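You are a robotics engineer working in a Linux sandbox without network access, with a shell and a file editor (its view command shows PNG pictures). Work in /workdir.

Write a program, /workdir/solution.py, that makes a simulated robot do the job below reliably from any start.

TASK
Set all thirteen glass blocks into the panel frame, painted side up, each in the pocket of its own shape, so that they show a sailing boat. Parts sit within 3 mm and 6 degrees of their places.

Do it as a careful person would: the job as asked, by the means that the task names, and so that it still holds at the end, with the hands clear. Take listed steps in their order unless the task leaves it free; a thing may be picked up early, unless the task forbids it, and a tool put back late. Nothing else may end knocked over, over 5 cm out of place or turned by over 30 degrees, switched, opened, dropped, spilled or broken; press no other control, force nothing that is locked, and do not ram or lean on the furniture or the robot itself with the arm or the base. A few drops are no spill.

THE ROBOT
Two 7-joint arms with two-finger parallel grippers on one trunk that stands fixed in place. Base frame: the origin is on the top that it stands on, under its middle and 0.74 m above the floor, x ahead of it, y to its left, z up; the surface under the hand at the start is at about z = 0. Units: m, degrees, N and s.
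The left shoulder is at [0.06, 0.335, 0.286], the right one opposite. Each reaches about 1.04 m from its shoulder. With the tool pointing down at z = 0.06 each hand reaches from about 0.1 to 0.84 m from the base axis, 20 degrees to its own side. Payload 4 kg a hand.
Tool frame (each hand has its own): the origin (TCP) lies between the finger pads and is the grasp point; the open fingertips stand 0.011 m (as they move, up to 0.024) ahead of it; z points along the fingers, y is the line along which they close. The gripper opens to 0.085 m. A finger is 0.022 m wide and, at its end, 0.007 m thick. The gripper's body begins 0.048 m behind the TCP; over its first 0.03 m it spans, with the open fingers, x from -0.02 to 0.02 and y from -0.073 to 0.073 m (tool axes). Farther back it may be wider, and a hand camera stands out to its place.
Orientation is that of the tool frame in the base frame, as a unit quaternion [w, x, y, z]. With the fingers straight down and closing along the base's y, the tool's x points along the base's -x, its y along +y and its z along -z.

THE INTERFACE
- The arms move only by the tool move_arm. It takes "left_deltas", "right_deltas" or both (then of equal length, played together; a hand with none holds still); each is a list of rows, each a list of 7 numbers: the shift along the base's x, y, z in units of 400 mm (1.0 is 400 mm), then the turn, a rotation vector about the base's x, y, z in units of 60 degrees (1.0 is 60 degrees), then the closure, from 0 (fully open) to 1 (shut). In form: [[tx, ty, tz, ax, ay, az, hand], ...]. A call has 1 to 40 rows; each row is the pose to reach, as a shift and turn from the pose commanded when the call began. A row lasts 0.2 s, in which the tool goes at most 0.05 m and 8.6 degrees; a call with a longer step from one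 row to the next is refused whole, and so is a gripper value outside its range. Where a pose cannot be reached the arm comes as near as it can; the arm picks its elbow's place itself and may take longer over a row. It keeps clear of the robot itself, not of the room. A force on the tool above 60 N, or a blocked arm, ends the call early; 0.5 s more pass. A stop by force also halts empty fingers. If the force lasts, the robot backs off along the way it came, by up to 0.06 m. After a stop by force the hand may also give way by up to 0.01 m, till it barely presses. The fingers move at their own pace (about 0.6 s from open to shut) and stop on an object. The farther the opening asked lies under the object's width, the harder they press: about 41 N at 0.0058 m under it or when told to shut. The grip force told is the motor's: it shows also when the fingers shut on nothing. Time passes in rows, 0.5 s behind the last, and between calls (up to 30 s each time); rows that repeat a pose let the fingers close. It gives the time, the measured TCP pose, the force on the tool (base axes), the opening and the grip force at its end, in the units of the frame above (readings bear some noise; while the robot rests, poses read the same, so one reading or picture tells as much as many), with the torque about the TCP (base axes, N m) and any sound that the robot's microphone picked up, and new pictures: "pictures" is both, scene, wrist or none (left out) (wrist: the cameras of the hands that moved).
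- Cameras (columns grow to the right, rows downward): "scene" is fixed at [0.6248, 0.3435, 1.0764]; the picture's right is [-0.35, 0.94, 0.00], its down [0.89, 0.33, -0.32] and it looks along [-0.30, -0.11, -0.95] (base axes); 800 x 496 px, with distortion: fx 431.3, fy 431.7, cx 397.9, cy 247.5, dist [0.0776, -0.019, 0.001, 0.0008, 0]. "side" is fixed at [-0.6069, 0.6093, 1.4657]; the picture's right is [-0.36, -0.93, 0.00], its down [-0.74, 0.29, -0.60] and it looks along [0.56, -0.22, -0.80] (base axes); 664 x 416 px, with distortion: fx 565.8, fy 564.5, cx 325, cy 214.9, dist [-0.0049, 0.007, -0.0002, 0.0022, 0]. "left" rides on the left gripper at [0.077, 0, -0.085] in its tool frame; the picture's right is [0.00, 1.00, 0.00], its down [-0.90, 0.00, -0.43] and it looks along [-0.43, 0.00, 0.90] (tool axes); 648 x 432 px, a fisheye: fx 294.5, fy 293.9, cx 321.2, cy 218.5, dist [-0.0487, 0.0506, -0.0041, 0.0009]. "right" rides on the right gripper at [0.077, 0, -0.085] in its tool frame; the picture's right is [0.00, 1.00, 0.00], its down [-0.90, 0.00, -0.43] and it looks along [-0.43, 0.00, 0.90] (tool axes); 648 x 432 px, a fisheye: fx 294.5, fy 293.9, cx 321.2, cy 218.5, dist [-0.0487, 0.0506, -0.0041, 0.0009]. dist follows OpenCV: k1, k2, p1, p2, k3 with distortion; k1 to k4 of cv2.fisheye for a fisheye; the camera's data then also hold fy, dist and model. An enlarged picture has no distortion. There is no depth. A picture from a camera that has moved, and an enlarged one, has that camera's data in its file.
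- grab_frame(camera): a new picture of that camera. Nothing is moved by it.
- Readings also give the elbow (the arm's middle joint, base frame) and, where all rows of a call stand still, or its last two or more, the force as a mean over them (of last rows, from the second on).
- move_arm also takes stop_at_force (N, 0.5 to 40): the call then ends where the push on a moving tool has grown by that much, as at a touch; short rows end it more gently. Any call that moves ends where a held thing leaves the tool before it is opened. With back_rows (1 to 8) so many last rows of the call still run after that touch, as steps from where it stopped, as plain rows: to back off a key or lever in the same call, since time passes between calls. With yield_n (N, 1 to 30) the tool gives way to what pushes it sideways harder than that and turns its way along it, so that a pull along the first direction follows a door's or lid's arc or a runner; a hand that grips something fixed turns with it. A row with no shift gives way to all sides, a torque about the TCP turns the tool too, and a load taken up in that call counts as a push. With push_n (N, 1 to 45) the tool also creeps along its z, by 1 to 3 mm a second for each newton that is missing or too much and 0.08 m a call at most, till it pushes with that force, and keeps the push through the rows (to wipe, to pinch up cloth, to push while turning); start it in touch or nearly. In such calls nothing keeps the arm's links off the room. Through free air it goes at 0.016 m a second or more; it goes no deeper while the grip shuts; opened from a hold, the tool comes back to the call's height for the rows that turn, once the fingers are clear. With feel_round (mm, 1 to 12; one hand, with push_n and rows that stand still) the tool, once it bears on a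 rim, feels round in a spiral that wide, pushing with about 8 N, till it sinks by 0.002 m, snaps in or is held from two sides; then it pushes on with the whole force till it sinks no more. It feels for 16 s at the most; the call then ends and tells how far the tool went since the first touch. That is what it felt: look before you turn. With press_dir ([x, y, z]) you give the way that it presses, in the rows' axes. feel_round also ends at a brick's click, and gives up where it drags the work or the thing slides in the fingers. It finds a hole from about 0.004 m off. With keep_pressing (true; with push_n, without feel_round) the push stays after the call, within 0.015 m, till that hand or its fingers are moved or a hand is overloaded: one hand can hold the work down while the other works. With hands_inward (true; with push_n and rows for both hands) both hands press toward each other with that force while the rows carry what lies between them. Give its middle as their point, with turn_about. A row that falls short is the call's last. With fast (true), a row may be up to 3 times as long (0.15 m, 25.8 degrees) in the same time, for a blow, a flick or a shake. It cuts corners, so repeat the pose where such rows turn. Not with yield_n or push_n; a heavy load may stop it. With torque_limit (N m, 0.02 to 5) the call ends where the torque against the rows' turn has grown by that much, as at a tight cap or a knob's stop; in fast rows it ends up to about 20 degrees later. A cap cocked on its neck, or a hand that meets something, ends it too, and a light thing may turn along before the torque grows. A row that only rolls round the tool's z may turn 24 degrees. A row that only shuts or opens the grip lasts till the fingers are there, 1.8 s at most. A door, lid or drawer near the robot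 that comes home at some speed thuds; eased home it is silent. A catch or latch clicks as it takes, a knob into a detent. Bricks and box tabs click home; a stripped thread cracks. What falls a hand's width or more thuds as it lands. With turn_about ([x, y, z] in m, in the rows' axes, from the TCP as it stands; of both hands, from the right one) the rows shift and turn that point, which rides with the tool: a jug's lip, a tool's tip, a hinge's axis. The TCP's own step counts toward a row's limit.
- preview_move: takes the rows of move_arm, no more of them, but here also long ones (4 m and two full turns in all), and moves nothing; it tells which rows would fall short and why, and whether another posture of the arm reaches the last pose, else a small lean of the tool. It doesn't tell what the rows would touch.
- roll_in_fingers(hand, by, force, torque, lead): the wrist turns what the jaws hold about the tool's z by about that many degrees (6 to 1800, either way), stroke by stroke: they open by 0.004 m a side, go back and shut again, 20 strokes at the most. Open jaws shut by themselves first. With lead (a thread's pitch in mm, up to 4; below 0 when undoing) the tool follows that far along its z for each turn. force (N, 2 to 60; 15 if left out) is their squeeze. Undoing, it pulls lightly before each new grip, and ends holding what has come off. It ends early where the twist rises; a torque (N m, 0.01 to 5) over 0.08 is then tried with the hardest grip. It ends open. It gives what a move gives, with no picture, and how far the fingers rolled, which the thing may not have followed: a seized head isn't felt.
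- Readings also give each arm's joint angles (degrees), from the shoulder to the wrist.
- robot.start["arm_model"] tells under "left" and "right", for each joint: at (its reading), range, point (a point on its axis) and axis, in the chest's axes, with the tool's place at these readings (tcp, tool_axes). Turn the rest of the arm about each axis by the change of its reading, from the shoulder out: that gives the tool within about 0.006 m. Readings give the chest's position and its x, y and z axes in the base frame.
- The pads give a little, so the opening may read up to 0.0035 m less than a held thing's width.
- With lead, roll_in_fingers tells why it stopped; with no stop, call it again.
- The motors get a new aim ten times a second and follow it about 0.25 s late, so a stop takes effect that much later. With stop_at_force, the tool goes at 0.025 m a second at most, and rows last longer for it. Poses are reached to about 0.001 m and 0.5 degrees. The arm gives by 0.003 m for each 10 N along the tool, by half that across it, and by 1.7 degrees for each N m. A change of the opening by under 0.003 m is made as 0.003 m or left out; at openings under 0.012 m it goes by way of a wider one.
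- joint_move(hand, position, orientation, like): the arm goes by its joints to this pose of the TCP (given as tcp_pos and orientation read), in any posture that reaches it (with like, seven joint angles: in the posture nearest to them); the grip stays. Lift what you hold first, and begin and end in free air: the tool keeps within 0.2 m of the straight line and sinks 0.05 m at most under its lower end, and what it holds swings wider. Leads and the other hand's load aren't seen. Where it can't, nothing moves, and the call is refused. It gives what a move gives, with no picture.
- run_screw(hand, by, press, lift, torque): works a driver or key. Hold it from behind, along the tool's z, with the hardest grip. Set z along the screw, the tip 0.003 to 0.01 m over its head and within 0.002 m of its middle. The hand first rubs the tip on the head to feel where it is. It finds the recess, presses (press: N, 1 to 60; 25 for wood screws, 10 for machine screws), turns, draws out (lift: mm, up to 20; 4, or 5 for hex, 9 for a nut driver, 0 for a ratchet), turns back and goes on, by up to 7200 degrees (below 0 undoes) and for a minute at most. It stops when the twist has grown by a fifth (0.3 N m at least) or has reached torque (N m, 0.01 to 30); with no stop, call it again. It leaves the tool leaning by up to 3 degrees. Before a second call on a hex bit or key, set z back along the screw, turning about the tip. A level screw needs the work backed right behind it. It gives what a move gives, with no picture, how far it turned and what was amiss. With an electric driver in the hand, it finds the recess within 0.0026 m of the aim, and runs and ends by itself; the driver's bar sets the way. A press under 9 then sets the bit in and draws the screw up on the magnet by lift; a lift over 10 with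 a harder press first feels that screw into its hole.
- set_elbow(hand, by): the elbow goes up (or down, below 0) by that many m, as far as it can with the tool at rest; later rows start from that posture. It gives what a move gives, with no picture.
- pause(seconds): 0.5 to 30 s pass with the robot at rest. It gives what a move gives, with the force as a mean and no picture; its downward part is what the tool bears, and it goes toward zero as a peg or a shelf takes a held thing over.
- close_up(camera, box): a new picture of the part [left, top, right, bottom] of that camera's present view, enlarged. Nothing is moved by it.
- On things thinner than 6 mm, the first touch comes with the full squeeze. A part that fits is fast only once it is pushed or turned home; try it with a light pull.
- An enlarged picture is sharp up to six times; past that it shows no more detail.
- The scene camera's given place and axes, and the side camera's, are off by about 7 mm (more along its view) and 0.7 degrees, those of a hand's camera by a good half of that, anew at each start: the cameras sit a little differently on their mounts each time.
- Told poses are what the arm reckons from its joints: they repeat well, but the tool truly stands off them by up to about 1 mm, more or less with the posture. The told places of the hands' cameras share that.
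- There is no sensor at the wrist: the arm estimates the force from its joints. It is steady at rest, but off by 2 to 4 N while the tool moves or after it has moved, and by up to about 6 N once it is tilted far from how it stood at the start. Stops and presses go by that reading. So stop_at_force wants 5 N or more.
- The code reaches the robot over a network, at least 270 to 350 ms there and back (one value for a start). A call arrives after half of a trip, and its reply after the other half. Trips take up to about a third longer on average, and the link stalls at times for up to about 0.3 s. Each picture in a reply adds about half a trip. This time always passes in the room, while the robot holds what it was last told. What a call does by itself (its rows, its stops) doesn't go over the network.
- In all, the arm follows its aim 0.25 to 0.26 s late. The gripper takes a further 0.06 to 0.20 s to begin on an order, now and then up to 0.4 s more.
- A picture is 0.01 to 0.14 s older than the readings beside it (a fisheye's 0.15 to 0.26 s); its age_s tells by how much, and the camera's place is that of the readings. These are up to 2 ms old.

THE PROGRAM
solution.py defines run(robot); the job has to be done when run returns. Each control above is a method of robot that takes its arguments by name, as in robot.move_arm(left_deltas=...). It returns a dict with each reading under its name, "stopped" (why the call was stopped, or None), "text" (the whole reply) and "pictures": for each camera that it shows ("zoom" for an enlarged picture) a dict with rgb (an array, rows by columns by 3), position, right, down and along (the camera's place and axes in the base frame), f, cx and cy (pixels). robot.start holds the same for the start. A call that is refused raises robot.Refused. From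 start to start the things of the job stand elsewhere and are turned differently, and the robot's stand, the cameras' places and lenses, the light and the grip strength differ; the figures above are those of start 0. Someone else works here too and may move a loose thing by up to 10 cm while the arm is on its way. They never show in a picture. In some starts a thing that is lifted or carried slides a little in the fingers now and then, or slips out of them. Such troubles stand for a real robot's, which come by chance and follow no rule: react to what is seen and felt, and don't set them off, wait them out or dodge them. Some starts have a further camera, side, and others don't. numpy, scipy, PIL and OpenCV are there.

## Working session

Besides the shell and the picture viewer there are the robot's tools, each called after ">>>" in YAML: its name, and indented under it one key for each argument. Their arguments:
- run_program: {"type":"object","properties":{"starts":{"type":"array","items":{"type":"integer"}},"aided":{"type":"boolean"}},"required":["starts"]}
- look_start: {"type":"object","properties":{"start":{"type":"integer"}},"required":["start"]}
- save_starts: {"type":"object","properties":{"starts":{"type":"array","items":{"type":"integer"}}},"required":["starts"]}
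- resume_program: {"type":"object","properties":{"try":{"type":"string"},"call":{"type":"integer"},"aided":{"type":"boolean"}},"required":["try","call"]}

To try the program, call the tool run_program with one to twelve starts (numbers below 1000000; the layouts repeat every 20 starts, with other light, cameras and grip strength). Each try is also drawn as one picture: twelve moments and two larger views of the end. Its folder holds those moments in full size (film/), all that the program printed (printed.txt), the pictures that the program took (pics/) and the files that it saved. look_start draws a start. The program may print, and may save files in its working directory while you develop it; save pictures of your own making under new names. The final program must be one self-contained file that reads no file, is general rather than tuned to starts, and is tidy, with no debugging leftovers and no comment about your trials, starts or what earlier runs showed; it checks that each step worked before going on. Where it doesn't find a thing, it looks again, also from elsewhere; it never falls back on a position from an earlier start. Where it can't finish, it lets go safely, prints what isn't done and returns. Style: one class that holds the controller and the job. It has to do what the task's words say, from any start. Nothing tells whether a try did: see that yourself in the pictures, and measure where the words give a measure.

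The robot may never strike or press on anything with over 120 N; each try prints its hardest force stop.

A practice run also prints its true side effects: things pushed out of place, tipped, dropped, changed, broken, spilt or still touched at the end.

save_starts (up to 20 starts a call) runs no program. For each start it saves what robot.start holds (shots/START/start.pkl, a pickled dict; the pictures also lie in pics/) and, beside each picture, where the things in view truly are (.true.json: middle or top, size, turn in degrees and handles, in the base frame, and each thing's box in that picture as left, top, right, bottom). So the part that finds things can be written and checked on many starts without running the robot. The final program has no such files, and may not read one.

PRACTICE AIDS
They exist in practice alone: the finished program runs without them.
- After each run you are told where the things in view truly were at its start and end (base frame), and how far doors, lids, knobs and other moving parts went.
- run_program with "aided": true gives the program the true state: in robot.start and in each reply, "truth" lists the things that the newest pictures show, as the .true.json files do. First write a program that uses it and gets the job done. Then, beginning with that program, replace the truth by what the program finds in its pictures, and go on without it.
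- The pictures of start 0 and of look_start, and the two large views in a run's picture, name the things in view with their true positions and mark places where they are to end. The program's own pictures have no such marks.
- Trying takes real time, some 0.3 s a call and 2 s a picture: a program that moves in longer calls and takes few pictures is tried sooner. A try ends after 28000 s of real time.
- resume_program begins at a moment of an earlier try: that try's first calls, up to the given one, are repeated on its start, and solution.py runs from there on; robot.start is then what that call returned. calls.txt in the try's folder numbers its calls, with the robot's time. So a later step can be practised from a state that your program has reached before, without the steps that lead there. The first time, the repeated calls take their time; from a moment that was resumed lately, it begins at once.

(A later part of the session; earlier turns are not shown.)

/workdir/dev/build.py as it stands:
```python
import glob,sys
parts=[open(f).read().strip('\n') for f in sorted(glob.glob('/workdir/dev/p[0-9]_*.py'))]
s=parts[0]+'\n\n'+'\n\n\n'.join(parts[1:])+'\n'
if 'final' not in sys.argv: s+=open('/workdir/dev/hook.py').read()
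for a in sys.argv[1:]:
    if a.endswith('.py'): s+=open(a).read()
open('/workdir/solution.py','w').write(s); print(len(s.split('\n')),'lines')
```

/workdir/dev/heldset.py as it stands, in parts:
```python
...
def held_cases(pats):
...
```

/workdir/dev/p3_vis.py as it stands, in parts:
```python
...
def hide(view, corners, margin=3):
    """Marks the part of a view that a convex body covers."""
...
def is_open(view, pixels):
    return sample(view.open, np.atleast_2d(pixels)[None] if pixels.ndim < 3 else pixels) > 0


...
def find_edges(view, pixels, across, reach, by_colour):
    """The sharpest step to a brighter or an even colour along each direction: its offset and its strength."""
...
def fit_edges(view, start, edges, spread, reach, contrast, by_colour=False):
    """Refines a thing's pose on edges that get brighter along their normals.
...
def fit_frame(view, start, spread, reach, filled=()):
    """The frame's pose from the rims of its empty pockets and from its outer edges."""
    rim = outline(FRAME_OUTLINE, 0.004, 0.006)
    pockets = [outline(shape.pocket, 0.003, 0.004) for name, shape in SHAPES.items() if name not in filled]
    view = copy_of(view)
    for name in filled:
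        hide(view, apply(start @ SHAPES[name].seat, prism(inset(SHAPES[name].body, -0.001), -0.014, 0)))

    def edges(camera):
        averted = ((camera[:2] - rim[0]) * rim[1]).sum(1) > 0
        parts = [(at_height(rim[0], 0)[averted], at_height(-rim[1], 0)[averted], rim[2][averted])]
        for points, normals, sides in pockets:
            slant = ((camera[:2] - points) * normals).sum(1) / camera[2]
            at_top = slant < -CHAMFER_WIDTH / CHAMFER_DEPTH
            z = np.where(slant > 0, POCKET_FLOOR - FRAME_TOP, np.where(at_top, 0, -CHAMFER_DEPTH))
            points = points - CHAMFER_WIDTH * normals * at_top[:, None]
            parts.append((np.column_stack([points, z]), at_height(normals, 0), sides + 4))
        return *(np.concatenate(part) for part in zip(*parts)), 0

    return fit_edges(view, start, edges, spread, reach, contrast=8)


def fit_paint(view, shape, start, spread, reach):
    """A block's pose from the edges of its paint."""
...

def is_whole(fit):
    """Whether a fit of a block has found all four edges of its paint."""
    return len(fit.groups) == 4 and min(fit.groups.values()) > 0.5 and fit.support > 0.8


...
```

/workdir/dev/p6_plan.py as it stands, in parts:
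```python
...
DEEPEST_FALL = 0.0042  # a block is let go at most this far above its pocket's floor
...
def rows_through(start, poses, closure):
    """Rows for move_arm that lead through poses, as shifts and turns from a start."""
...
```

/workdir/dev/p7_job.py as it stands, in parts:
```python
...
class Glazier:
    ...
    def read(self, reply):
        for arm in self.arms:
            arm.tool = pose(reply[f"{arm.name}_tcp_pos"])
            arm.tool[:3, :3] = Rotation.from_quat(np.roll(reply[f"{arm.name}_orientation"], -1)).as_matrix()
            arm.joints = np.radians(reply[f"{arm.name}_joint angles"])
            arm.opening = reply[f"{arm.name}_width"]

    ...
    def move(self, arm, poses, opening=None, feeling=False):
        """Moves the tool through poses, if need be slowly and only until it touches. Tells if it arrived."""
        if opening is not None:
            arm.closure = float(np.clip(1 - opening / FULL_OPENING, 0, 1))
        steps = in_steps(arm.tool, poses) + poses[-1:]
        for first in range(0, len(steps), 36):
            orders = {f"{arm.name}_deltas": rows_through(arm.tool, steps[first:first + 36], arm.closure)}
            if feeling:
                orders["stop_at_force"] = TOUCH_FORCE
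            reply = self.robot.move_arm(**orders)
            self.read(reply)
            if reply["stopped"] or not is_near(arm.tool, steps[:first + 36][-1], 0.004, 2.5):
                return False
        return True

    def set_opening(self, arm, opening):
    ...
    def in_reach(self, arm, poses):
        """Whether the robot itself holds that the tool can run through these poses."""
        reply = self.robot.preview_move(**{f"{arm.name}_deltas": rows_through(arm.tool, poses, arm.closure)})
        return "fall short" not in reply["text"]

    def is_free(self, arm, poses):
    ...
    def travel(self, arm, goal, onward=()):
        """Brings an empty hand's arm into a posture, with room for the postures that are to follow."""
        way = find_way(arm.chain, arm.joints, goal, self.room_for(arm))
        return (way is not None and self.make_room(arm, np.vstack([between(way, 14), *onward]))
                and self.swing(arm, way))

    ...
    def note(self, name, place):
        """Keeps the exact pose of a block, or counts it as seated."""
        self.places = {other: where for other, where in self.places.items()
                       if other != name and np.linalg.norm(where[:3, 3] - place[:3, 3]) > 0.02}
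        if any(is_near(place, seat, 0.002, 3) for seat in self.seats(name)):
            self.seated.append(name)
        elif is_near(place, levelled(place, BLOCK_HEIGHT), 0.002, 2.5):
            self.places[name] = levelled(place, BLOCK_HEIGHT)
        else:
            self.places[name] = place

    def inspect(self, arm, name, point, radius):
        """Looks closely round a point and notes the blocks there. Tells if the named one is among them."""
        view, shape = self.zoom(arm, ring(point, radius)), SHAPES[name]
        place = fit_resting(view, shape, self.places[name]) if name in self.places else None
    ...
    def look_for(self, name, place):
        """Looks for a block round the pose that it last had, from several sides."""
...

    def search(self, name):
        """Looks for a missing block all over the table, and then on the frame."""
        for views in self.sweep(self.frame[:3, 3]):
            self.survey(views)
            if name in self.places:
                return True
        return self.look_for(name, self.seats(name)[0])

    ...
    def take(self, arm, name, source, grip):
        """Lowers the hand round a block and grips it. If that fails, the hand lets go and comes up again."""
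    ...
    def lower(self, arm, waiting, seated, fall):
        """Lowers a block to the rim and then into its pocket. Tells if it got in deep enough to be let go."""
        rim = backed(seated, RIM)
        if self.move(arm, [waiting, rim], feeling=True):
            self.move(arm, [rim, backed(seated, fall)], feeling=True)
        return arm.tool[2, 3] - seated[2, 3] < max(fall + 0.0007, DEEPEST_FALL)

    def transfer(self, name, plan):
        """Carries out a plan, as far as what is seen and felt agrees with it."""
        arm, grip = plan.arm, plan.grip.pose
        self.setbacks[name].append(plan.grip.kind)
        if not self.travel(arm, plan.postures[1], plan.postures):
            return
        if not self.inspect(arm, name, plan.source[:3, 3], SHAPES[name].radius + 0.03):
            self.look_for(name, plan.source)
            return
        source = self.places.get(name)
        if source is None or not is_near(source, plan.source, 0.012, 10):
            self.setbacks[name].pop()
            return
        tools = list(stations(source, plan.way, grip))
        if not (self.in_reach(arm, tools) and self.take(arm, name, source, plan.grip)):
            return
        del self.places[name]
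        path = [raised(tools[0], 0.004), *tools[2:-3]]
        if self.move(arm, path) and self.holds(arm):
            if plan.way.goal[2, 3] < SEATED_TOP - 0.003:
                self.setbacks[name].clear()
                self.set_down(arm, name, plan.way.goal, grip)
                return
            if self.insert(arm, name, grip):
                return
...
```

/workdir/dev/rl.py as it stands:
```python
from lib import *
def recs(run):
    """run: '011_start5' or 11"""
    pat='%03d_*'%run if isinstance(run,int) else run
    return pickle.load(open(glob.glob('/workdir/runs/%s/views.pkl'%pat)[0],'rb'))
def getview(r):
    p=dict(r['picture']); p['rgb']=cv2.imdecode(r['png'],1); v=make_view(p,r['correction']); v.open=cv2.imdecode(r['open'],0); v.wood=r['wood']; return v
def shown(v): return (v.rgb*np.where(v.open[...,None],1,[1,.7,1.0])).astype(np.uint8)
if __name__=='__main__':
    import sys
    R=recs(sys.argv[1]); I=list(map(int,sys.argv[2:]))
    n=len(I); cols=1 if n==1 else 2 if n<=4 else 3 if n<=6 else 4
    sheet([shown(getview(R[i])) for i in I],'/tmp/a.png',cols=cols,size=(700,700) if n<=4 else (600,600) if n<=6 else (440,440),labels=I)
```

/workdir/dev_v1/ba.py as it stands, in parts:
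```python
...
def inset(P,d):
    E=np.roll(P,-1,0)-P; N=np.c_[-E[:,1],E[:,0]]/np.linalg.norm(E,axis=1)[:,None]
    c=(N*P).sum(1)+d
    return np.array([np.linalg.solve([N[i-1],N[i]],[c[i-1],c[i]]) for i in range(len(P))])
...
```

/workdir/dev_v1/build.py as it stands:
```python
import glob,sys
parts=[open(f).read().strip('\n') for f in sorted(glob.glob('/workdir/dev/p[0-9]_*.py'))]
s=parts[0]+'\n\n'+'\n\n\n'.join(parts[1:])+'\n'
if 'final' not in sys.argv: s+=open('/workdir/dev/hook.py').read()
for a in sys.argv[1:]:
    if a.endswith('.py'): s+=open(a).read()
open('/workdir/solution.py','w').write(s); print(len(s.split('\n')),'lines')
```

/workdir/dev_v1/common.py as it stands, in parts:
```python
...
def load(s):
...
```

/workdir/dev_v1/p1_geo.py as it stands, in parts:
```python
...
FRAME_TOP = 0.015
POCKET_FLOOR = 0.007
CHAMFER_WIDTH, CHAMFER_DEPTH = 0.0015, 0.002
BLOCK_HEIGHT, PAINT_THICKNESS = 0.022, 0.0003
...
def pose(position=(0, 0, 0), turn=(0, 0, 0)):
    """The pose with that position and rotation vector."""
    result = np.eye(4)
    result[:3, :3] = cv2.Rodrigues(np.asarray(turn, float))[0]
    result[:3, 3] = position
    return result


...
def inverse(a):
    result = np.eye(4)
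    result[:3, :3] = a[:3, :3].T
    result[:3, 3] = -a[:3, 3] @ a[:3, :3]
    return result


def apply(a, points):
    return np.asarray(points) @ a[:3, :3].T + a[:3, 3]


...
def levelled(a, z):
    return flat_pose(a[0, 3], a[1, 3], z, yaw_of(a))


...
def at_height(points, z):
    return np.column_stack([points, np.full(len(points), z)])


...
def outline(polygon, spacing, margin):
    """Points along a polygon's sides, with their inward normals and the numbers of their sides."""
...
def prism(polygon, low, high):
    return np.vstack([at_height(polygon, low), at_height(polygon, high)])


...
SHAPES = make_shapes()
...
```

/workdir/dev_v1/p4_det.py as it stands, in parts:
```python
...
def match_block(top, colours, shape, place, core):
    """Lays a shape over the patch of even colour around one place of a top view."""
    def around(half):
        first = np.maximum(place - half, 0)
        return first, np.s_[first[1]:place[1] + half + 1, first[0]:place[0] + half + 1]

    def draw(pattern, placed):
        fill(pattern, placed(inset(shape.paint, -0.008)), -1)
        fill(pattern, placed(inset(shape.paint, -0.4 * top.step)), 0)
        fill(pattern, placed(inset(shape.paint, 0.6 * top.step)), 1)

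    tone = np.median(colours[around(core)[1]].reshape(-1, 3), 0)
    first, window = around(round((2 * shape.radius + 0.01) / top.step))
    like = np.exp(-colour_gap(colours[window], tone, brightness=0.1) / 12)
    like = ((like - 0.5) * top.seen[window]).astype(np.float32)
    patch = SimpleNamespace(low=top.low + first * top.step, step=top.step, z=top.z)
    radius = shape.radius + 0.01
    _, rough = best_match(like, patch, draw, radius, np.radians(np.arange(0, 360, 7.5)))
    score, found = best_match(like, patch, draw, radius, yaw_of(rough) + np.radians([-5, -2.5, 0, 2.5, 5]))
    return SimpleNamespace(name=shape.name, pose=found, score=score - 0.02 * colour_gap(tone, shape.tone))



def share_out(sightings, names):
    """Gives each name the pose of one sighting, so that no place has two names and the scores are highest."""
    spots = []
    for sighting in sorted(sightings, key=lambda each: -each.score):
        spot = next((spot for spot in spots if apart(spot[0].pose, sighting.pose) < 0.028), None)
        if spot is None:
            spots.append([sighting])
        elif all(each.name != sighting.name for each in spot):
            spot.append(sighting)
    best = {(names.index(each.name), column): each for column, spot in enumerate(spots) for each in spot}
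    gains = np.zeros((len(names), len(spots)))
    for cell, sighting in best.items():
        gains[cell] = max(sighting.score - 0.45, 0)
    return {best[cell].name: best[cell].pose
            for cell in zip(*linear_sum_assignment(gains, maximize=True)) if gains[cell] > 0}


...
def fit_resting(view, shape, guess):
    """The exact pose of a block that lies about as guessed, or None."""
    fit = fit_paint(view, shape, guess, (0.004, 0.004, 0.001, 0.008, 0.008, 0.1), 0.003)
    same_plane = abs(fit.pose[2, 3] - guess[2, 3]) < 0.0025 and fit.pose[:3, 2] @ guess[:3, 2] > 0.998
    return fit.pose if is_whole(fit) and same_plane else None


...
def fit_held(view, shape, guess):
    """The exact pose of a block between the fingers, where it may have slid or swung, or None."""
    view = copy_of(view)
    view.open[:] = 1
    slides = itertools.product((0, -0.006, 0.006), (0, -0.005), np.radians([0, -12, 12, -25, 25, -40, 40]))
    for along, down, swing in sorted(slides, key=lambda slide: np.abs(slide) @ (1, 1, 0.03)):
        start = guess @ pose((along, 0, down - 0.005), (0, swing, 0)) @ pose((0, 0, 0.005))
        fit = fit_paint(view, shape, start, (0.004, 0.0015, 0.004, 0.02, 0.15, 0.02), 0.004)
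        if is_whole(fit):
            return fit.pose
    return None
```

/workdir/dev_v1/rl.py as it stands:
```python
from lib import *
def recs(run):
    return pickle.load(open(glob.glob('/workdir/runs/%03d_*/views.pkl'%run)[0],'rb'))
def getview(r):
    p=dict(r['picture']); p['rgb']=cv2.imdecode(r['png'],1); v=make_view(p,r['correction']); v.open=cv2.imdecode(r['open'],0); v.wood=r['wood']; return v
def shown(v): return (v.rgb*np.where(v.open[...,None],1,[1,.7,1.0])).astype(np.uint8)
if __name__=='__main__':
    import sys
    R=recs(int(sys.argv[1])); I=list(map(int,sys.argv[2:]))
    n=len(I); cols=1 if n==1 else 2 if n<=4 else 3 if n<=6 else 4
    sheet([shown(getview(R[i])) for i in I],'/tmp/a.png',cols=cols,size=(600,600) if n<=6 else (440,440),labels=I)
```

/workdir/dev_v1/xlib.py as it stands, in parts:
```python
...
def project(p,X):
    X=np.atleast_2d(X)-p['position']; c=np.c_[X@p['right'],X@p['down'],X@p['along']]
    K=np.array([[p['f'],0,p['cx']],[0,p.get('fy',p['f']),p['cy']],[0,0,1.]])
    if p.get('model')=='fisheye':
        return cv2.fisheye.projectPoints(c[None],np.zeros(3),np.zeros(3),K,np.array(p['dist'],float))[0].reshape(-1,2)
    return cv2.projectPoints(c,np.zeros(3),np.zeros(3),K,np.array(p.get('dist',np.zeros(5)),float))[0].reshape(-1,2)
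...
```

View /tmp/a.png

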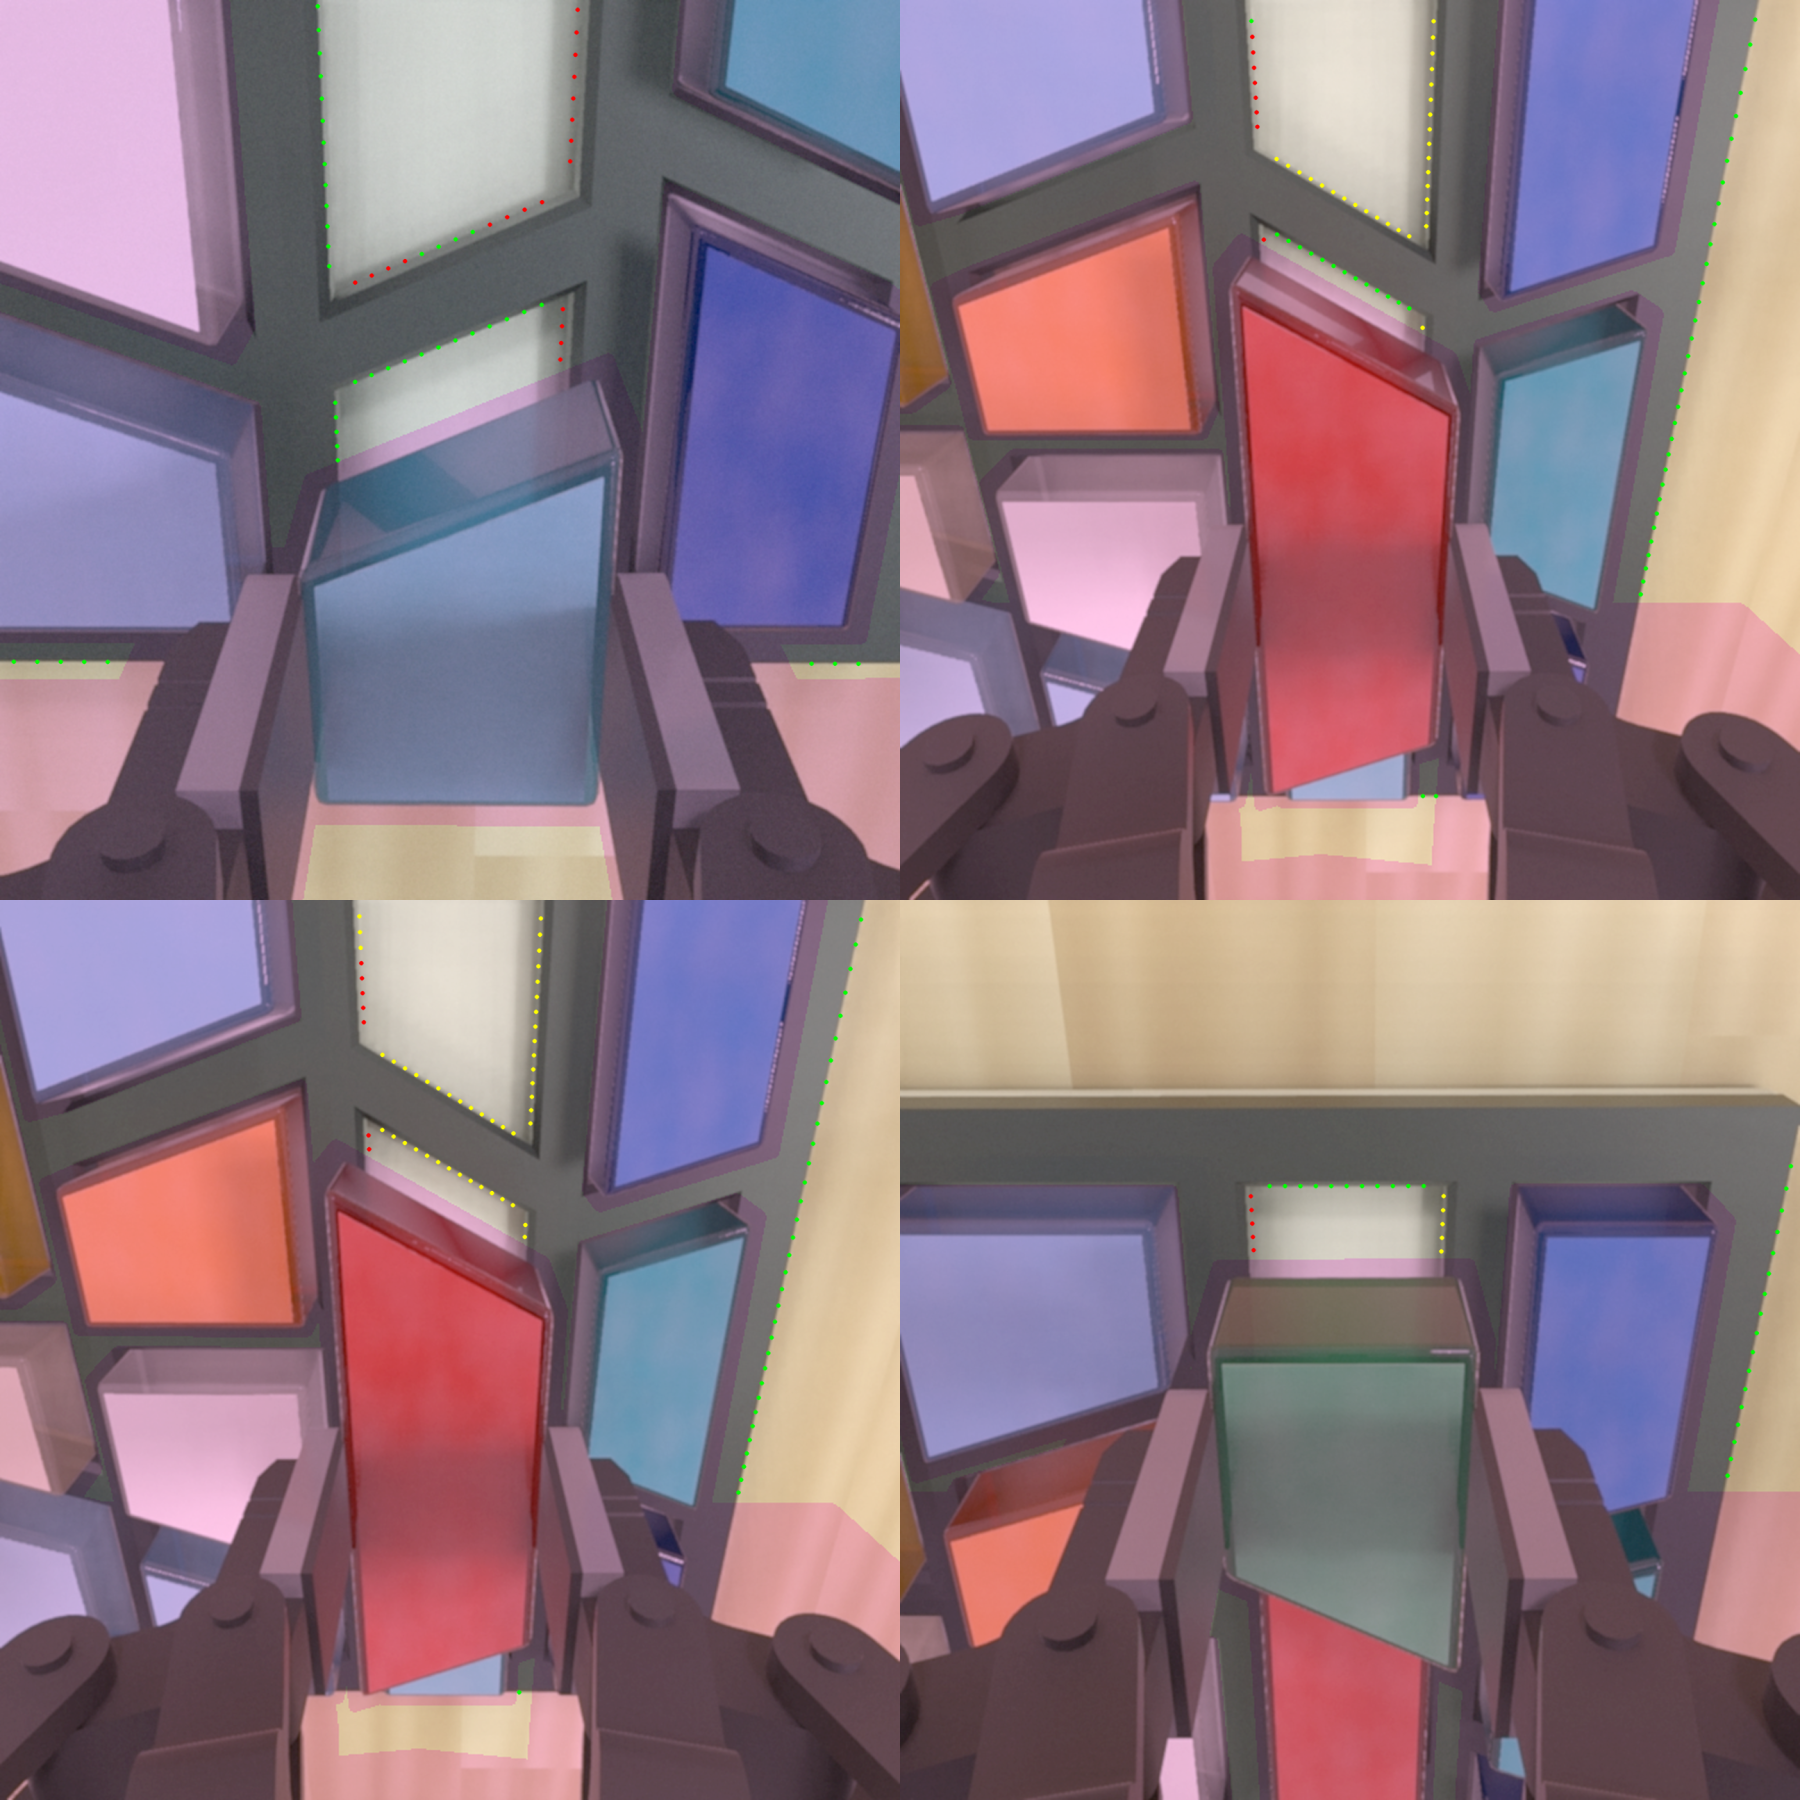

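```bash
cd /workdir/dev; cat > t_slant.py <<'EOF'
from heldset import *
out=[]
for c in held_cases(['009','011']):
    if not c.first or len(c.r['seated'])>8: continue
    view=getview(c.r); sh=SHAPES[c.name]
    hide(view, apply(c.guess, prism(inset(sh.body, -0.003), -BLOCK_HEIGHT, 0)))
    f=fit_frame(view,levelled(c.r['frame'],FRAME_TOP),(0.003, 0.003, 0.0003, 0.0015, 0.0015, 0.02),0.005,c.r['seated'])
    for name in c.r['seated']: hide(view, apply(f.pose @ SHAPES[name].seat, prism(inset(SHAPES[name].body, -0.001), -0.014, 0)))
    cam=apply(inverse(f.pose),view.pose[:3,3])
    for n,s in SHAPES.items():
        if n in c.r['seated']: continue
        p,nm,sd=outline(s.pocket,0.003,0.004); slant=((cam[:2]-p)*nm).sum(1)/cam[2]
        P=at_height(p,-0.002); N=at_height(nm,0)
        px,st,be=(project(view,apply(f.pose,P+1e-3*x)) for x in (0,N,np.cross(N,(0,0,1))))
        ac=(be-px)[:,::-1]*[1,-1]; ac/=np.linalg.norm(ac,axis=1)[:,None]; sc=((st-px)*ac).sum(1); ac*=np.sign(sc)[:,None]
        k=((px>20)&(px<view.lens.size-20)).all(1)&is_open(view,px)[0]
        if k.sum()==0: continue
        o,g=find_edges(view,px[k],ac[k],14,False); out+=list(zip(slant[k],o/np.abs(sc[k]),g))
o=np.array(out); o=o[o[:,2]>8]
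im=np.zeros((700,1400,3),np.uint8)
X=lambda s:(np.array(s)+.8)/1.8*1400; Y=lambda y:450-np.array(y)*100
for y in range(-2,5): cv2.line(im,(0,int(Y(y))),(1400,int(Y(y))),(70,70,70))
for x in np.arange(-.8,1,.2): cv2.line(im,(int(X(x)),0),(int(X(x)),700),(70,70,70)); cv2.putText(im,'%.1f'%x,(int(X(x)),690),0,.5,(255,255,255))
cv2.line(im,(int(X(0)),int(Y(0))),(int(X(1)),int(Y(6))),(0,0,255))
for s,y,g in o: cv2.circle(im,(int(X(s)),int(Y(y))),1,(0,255,0),-1)
cv2.imwrite('/tmp/a.png',im)
EOF
python3 t_slant.py
```

```text
(no output)
```

View /tmp/a.png

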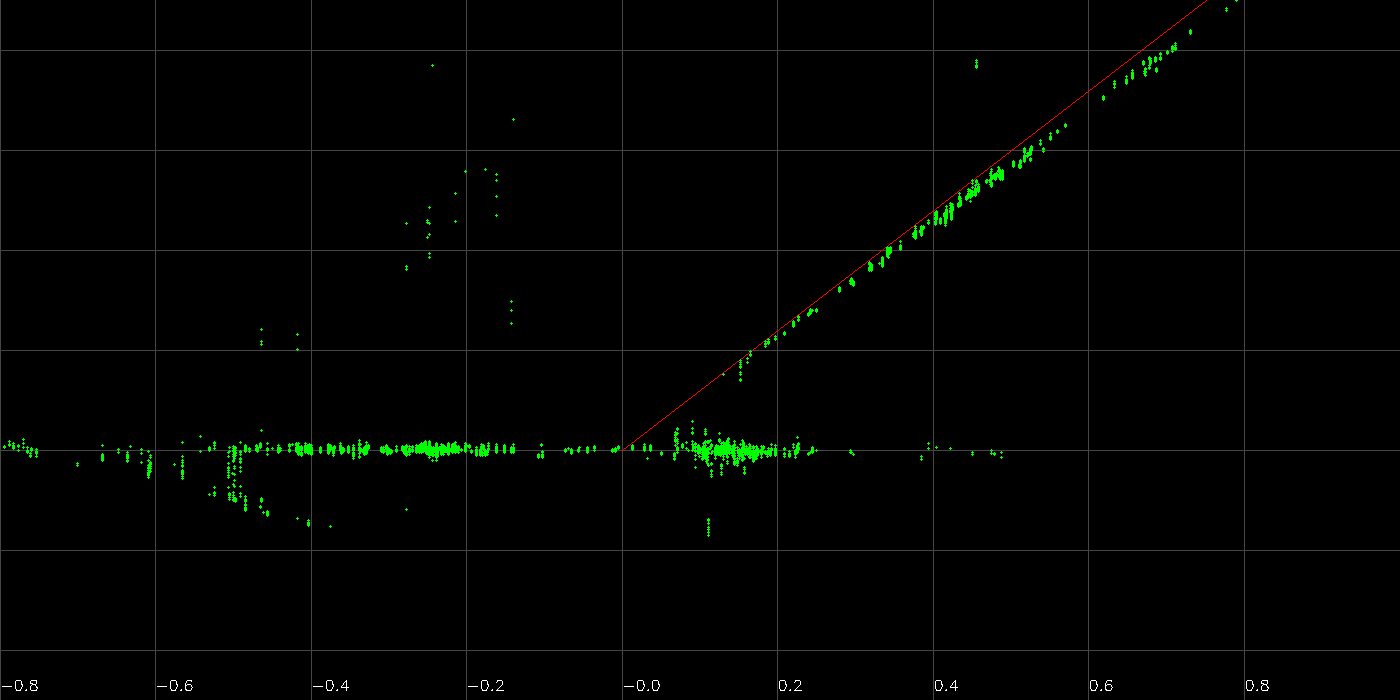

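```bash
cd /workdir/dev; python3 - <<'EOF'
import re
s=open('p3_vis.py').read()
old=s[s.index("        parts = [(at_height(rim[0], 0)[averted]"):s.index("    return fit_edges(view, start, edges, spread, reach, contrast=8)")]
new='''        parts = [(at_height(rim[0], 0)[averted], at_height(-rim[1], 0)[averted], rim[2][averted],
                  np.zeros(averted.sum()))]
        for points, normals, sides in pockets:
            slant = ((camera[:2] - points) * normals).sum(1) / camera[2]
            at_top = slant < -CHAMFER_WIDTH / CHAMFER_DEPTH
            # Seen at a grazing angle, a pocket's wall is as bright as its floor.
            high, low = (np.where(slant > limit, POCKET_FLOOR - FRAME_TOP, -CHAMFER_DEPTH * ~at_top)
                         for limit in (0.25, 0.15))
            points = np.column_stack([points - CHAMFER_WIDTH * normals * at_top[:, None], (high + low) / 2])
            parts.append((points, at_height(normals, 0), sides + 4, (high - low) / 2 * slant))
        return [np.concatenate(part) for part in zip(*parts)]

'''
s=s.replace(old,new)
s=s.replace('''def is_whole(fit):
    """Whether a fit of a block has found all four edges of its paint."""
    return len(fit.groups) == 4 and min(fit.groups.values()) > 0.5 and fit.support > 0.8
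''','''def is_whole(fit, weakest=0.5):
    """Whether a fit of a block has found all four edges of its paint, the weakest along this share of its length."""
    return len(fit.groups) == 4 and min(fit.groups.values()) > weakest and fit.support > 0.55 + weakest / 2
''')
open('p3_vis.py','w').write(s)
s=open('p4_det.py').read()
s=s.replace("return fit.pose if is_whole(fit) and same_plane else None","return fit.pose if is_whole(fit, 0.25) and same_plane else None")
s=s.replace('''    for along, down, swing in sorted(slides''','''    fits = []
    for along, down, swing in sorted(slides''')
s=s.replace('''        fit = fit_paint(view, shape, start, (0.004, 0.0015, 0.004, 0.02, 0.15, 0.02), 0.004)
        if is_whole(fit):
            return fit.pose
    return None
''','''        fits.append(fit_paint(view, shape, start, (0.004, 0.0015, 0.004, 0.02, 0.15, 0.02), 0.004))
        if is_whole(fits[-1]):
            return fits[-1].pose
    # A finger's shadow can wipe out most of an edge.
    return next((fit.pose for fit in sorted(fits, key=lambda fit: -fit.support) if is_whole(fit, 0.15)), None)
''')
s=s.replace("sighting)\n\n\n\ndef share_out","sighting)\n\n\ndef share_out").replace("shape.tone))\n\n\n\ndef","shape.tone))\n\n\ndef")
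open('p4_det.py','w').write(s)
s=open('p7_job.py').read()
s=s.replace("< max(fall + 0.0007, DEEPEST_FALL)","< max(fall + 0.0015, DEEPEST_FALL)")
open('p7_job.py','w').write(s)
EOF
python3 heldset.py 011_start5 | sed -n 7,40p; python3 heldset.py 008 | grep -c None;  cat > t_ff2.py <<'EOF'
from heldset import *
import sys
S=[]
for c in held_cases(sys.argv[1:]):
    view=getview(c.r); sh=SHAPES[c.name]
    hide(view, apply(c.guess, prism(inset(sh.body, -0.002), -BLOCK_HEIGHT, 0)))
    f=fit_frame(view,levelled(c.r['frame'],FRAME_TOP),(0.003, 0.003, 0.0003, 0.0015, 0.0015, 0.02),0.005,c.r['seated'])
    S.append(f.support)
    if f.support<.9 or f.count<40: print(c.run,c.v,c.name,'%.2f %d e%.2f'%(f.support,f.count,f.error),{k:round(x,2) for k,x in f.groups.items()})
print(np.percentile(S,[0,10,50]))
EOF
python3 t_ff2.py 009 011
```

```text
   29 orange     right y 0.01  roll -0.37 yaw 0.14 | dx 1.1 dz -0.2 swing -0.3
   32 right sky  left  y -0.96  roll -0.03 yaw -0.06 | dx 1.0 dz -0.3 swing -0.2
   33 right sky  left  y -1.28  roll -0.13 yaw 0.59 | dx -1.0 dz 2.4 swing 2.2
   34 right sky  left  y -1.43  roll -0.19 yaw 0.52 | dx -1.0 dz 2.0 swing 2.3
   35 right sky  left  y -0.94  roll -0.16 yaw 0.03 | dx 0.7 dz 0.0 swing -0.1
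   36 right sky  left  y -1.34  roll -0.22 yaw 0.63 | dx -0.7 dz 2.0 swing 2.4
   37 right sky  left  y -1.20  roll -0.06 yaw 0.19 | dx 0.3 dz 1.0 swing 0.8
   38 right sky  left  y -1.55  roll -0.11 yaw 0.51 | dx -0.7 dz 2.1 swing 2.4
   39 right sky  left  y -1.04  roll -0.02 yaw 0.04 | dx 0.7 dz -0.0 swing -0.3
   42 right sky  left  y 0.21  roll -0.38 yaw 0.86 | dx 0.5 dz -2.6 swing 3.7
   43 right sky  left  y 0.76  roll 0.44 yaw -0.44 | dx 0.4 dz -0.4 swing -1.4
   44 right sky  left  y 0.96  roll 0.83 yaw 0.23 | dx 1.5 dz -0.3 swing 1.0
   47 pale blue  right y -0.15  roll 0.03 yaw 0.14 | dx 2.0 dz -0.0 swing -0.8
   50 cream      right y -0.08  roll -0.57 yaw 0.39 | dx 0.9 dz -1.5 swing -2.1
   51 cream      right y -0.03  roll -0.66 yaw 0.37 | dx 0.7 dz -1.2 swing -2.4
   52 cream right None
   53 cream      right y -0.36  roll -0.40 yaw 0.29 | dx 1.1 dz -1.0 swing -1.4
   54 cream      right y -0.03  roll -0.46 yaw 0.37 | dx 1.0 dz -1.3 swing -1.9
   55 cream      right y -0.20  roll -0.59 yaw 0.37 | dx 0.6 dz -1.5 swing -2.4
   58 yellow     left  y 0.69  roll -0.06 yaw -0.22 | dx 1.0 dz -1.2 swing 0.3
   61 aqua       right y 0.54  roll -0.12 yaw 0.05 | dx 1.5 dz -0.2 swing -0.3
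   62 aqua       right y 0.72  roll -0.13 yaw 0.11 | dx 1.1 dz -0.2 swing -0.5
   65 red        left  y -0.56  roll 0.19 yaw -0.08 | dx 1.8 dz -0.3 swing -0.2
   68 green      left  y -1.04  roll 0.08 yaw -0.17 | dx 0.2 dz -0.1 swing -0.1
0
009_start0 66 green 1.00 37 e0.24 {0: 1.0, 1: 1.0, 4: 1.0, 6: 1.0, 7: 1.0}
011_start11 19 blue 0.88 99 e0.10 {0: 1.0, 4: 0.68, 5: 1.0, 6: 0.96, 7: 1.0}
011_start11 51 green 1.00 37 e0.17 {0: 1.0, 4: 1.0, 5: 1.0, 6: 1.0}
011_start2 51 green 1.00 33 e0.06 {0: 1.0, 4: 1.0, 5: 1.0, 6: 1.0}
011_start3 56 green 1.00 36 e0.12 {0: 1.0, 4: 1.0, 5: 1.0, 6: 1.0}
011_start5 17 teal 0.88 159 e0.19 {0: 1.0, 3: 1.0, 4: 0.77, 5: 0.65, 6: 0.96, 7: 1.0}
011_start5 20 blue 0.87 123 e0.19 {0: 1.0, 4: 0.63, 5: 0.96, 6: 0.97, 7: 0.96}
011_start5 58 yellow 1.00 37 e0.07 {2: 1.0, 4: 1.0, 5: 1.0, 6: 1.0}
011_start5 68 green 0.92 24 e0.10 {0: 1.0, 4: 0.5, 6: 1.0, 7: 1.0}
[0.866 0.945 0.982]
```

```bash
cd /workdir/dev; python3 - <<'EOF'
s=open('p4_det.py').read()
i=s.index("    fits = []\n    for along")
s=s[:i]+'''    for along, down, swing in sorted(slides, key=lambda slide: np.abs(slide) @ (1, 1, 0.03)):
        start = guess @ pose((along, 0, down - 0.005), (0, swing, 0)) @ pose((0, 0, 0.005))
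        fit = fit_paint(view, shape, start, (0.004, 0.0015, 0.004, 0.02, 0.15, 0.02), 0.004)
        if is_whole(fit):
            return fit.pose
    # A finger's shadow can wipe out an edge. The others suffice for a block that has hardly moved.
    fit = fit_paint(view, shape, guess, (0.002, 0.001, 0.0005, 0.006, 0.012, 0.006), 0.004)
    return fit.pose if fit.support > 0.55 and sum(part > 0.4 for part in fit.groups.values()) >= 3 else None
'''
open('p4_det.py','w').write(s)
EOF
python3 heldset.py 011_start5 | sed -n 7,40p; python3 heldset.py 008 | grep -c None; sed -n '/ 3[5-9] /,/ 4[7-9] /p' ../runs/011_start11/trace.txt | cut -c1-260 | head -40
```

```text
   29 orange     right y 0.01  roll -0.37 yaw 0.14 | dx 1.1 dz -0.2 swing -0.3
   32 right sky  left  y -0.97  roll -0.03 yaw -0.02 | dx 1.0 dz -0.3 swing -0.1
   33 right sky  left  y -0.83  roll 0.01 yaw 0.05 | dx 0.7 dz 0.0 swing -0.2
   34 right sky  left  y -0.95  roll -0.06 yaw 0.02 | dx 0.7 dz -0.5 swing -0.1
   35 right sky  left  y -0.93  roll -0.06 yaw 0.02 | dx 0.7 dz 0.0 swing -0.1
   36 right sky  left  y -0.94  roll 0.04 yaw 0.02 | dx 0.8 dz -0.1 swing 0.1
   37 right sky  left  y -1.03  roll 0.01 yaw -0.03 | dx 0.9 dz 0.1 swing -0.2
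   38 right sky  left  y -1.04  roll -0.06 yaw 0.04 | dx 1.1 dz -0.4 swing -0.1
   39 right sky  left  y -1.04  roll 0.01 yaw 0.04 | dx 0.7 dz -0.0 swing -0.2
   42 right sky  left  y 0.77  roll 0.03 yaw -0.20 | dx 0.9 dz -0.5 swing -0.7
   43 right sky  left  y 0.76  roll -0.06 yaw -0.24 | dx 0.6 dz -0.2 swing -0.6
   44 right sky  left  y 0.96  roll 0.83 yaw 0.23 | dx 1.5 dz -0.3 swing 1.0
   47 pale blue  right y -0.15  roll 0.03 yaw 0.14 | dx 2.0 dz -0.0 swing -0.8
   50 cream right None
   51 cream      right y 0.02  roll -0.06 yaw 0.03 | dx 0.7 dz -0.9 swing -0.7
   52 cream right None
   53 cream      right y -0.33  roll 0.01 yaw 0.08 | dx 1.2 dz -0.8 swing -0.5
   54 cream      right y 0.01  roll 0.01 yaw -0.00 | dx 1.1 dz -1.0 swing -0.7
   55 cream      right y -0.20  roll -0.59 yaw 0.37 | dx 0.6 dz -1.5 swing -2.4
   58 yellow     left  y 0.69  roll -0.06 yaw -0.22 | dx 1.0 dz -1.2 swing 0.3
   61 aqua       right y 0.54  roll -0.02 yaw 0.05 | dx 1.4 dz -0.2 swing -0.1
   62 aqua       right y 0.72  roll -0.13 yaw 0.11 | dx 1.1 dz -0.2 swing -0.5
   65 red        left  y -0.56  roll 0.19 yaw -0.08 | dx 1.8 dz -0.3 swing -0.2
   68 green      left  y -1.04  roll 0.08 yaw -0.17 | dx 0.2 dz -0.1 swing -0.1
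0
 35   84.7     view 13 left zoom
 35   84.7       paint teal fit(<451.4 231.3 21.9 y133.6 t0.2> s=1.00 n=108 e=0.07 {0: 1.0, 1: 1.0, 2: 1.0, 3: 1.0})
 35   84.7     = fit_resting teal -> <451.4 231.3 21.9 y133.6 t0.2> 
 35   84.7     note teal <451.4 231.3 21.9 y133.6 t0.2>  
 35   84.7   = inspect -> True 
 36   84.7   = in_reach left -> True 
 36   84.7   take left teal <451.4 231.3 22.0 y133.6 t0.0> ns
 37   87.4     move_arm left 4 [0.4512, 0.2314, 0.0691] w 0.0432 F [1.3, -0.2, 1.8] g 0.1 q [14.6, 32.5, 0.5, 113.9, 0.0, 33.0, 31.9]  
 38   89.9     move_arm left 3 [0.4511, 0.2316, 0.0326] w 0.0432 F [0.3, -0.5, 1.0] g 0.1 q [13.6, 37.6, -0.2, 114.2, -0.1, 28.5, 32.8]  
 39   91.7     move_arm left 3 [0.4511, 0.2316, 0.0327] w 0.0132 F [0.3, -0.5, 1.2] g 0.1 q [13.6, 37.6, -0.2, 114.2, -0.1, 28.5, 32.8]  
 40   93.5     move_arm left 3 [0.4511, 0.2316, 0.0327] w 0.0432 F [0.3, -0.6, 1.1] g 0.1 q [13.6, 37.6, -0.2, 114.2, -0.1, 28.5, 32.8]  
 41   95.6     move_arm left 6 [0.4519, 0.2315, 0.1144] w 0.0432 F [0.5, 0.7, 0.6] g 0.1 q [13.3, 27.8, -0.6, 110.4, 0.2, 42.1, 32.5]  
 41   95.6   = take -> False 
 41   95.6 = direct_plan teal -> plan(left kind=[180.0, 0.0, 0.0] gcost=0.00 turn=-224 b=0 l=0 gap=0.040 cost=0.60 q=[40.0, 31.0, 37.0, 112.0, -26.0, 46.0, -122.0] goal=<231.9 -28.5 29.3 y-90.2 t0.0>) 
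 41   95.6 transfer teal plan(left kind=[180.0, 0.0, 0.0] gcost=0.00 turn=-224 b=0 l=0 gap=0.040 cost=0.60 q=[40.0, 31.0, 37.0, 112.0, -26.0, 46.0, -122.0] goal=<231.9 -28.5 29.3 y-90.2 t0.0>)
 41   95.6     = make_room left -> True 
 42  100.6     joint_move left  [0.4433, 0.2351, 0.1059] w 0.0432 F [1.4, -0.8, 0.0] g 0.1 q [27.4, 29.5, 19.2, 111.0, -13.5, 44.1, -44.0] dq 1.1 
 43  105.5     joint_move left  [0.4511, 0.2316, 0.114] w 0.0432 F [0.5, 0.5, -0.6] g 0.2 q [40.8, 31.0, 38.1, 111.9, -26.4, 45.9, -121.4] dq 1.3 
 43  105.5   = travel left -> True 
 43  105.5   inspect left teal [0.451, 0.231, 0.022] 0.0681
 44  105.5     view 14 left zoom
 44  105.5     = fit_resting teal -> None 
 44  105.5       paint teal fit(<412.4 194.4 21.0 y137.8 t0.2> s=1.00 n=108 e=0.06 {0: 1.0, 1: 1.0, 2: 1.0, 3: 1.0})
 44  105.5     = fit_resting teal -> <412.4 194.4 21.0 y137.8 t0.2> 
 44  105.5     note teal <412.4 194.4 21.0 y137.8 t0.2>  
 44  105.5   = inspect -> True 
 44  105.5 = direct_plan teal -> plan(left kind=[180.0, 0.0, 0.0] gcost=0.00 turn=-228 b=0 l=0 gap=0.040 cost=0.51 q=[50.0, 29.0, 40.0, 117.0, -27.0, 44.0, -131.0] goal=<231.9 -28.5 29.3 y-90.2 t0.0>) 
 44  105.5 transfer teal plan(left kind=[180.0, 0.0, 0.0] gcost=0.00 turn=-228 b=0 l=0 gap=0.040 cost=0.51 q=[50.0, 29.0, 40.0, 117.0, -27.0, 44.0, -131.0] goal=<231.9 -28.5 29.3 y-90.2 t0.0>)
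 44  105.5     = make_room left -> True 
 45  107.6     joint_move left  [0.412, 0.1947, 0.1134] w 0.0432 F [2.4, -0.4, 0.2] g 0.1 q [49.8, 28.7, 39.9, 116.9, -26.7, 43.5, -131.2] dq 0.2 
 45  107.6   = travel left -> True 
 45  107.6   inspect left teal [0.412, 0.194, 0.022] 0.0681
 46  107.6     view 15 left zoom
 46  107.6       paint teal fit(<412.5 195.0 21.7 y137.8 t0.2> s=1.00 n=108 e=0.07 {0: 1.0, 1: 1.0, 2: 1.0, 3: 1.0})
 46  107.6     = fit_resting teal -> <412.5 195.0 21.7 y137.8 t0.2> 
 46  107.6     note teal <412.5 195.0 21.7 y137.8 t0.2>  
 46  107.6   = inspect -> True 
 47  107.6   = in_reach left -> True 
 51  123.0   move_arm left 36 [0.2514, -0.0039, 0.0768] w 0.0288 F [1.3, -1.2, -0.5] g 44.6 q [46.8, 31.9, -18.2, 116.0, 16.9, 34.5, -11.7]  
 52  124.8   move_arm left 5 [0.2327, -0.029, 0.0778] w 0.0288 F [0.3, -0.7, -0.6] g 44.6 q [46.1, 34.4, -25.3, 113.0, 22.8, 37.7, 4.5]  
```

```bash
cd /workdir/dev; python3 - <<'EOF'
s=open('p7_job.py').read()
def rep(a,b):
    global s
    assert s.count(a)==1,(s.count(a),a)
    s=s.replace(a,b)
rep('''            reply = self.robot.move_arm(**orders)
            self.read(reply)
''','''            try:
                reply = self.robot.move_arm(**orders)
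            except self.robot.Refused:
                return False
            self.read(reply)
''')
rep('''        reply = self.robot.preview_move(**{f"{arm.name}_deltas": rows_through(arm.tool, poses, arm.closure)})
        return "fall short" not in reply["text"]
''','''        orders = {f"{arm.name}_deltas": rows_through(arm.tool, poses, arm.closure)}
        try:
            return "fall short" not in self.robot.preview_move(**orders)["text"]
        except self.robot.Refused:
            return False
''')
rep('''    def search(self, name):''','''    def verify(self, arm, name, place, margin):
        """Measures a block from where the hand is. If it is not seen there, looks for it and returns False."""
        self.places[name] = place
        if self.inspect(arm, name, place[:3, 3], SHAPES[name].radius + margin):
            return True
        self.look_for(name, place)
        return False

    def search(self, name):''')
rep('''        self.places[name] = place
        if not self.inspect(arm, name, place[:3, 3], SHAPES[name].radius + 0.04):
            self.look_for(name, place)

    def set_down''','''        self.verify(arm, name, place, 0.04)

    def set_down''')
rep('''        if not self.travel(arm, plan.postures[1], plan.postures):
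            return
        if not self.inspect(arm, name, plan.source[:3, 3], SHAPES[name].radius + 0.03):
            self.look_for(name, plan.source)
            return
''','''        if not (self.travel(arm, plan.postures[1], plan.postures) and self.verify(arm, name, plan.source, 0.03)):
            return
''')
rep('''        if not (self.in_reach(arm, tools) and self.take(arm, name, source, plan.grip)):
            return
''','''        if not self.in_reach(arm, tools):
            return
        if not self.take(arm, name, source, plan.grip):
            self.verify(arm, name, source, 0.08)
            return
''')
open('p7_job.py','w').write(s)
EOF
python3 build.py; python3 - <<'EOF'
import pickle,glob
print([int(f.split('/')[-2]) for f in glob.glob('/workdir/shots/*/start.pkl') if 'side' not in pickle.load(open(f,'rb'))['pictures']])
EOF
```

```text
1618 lines
[]
```

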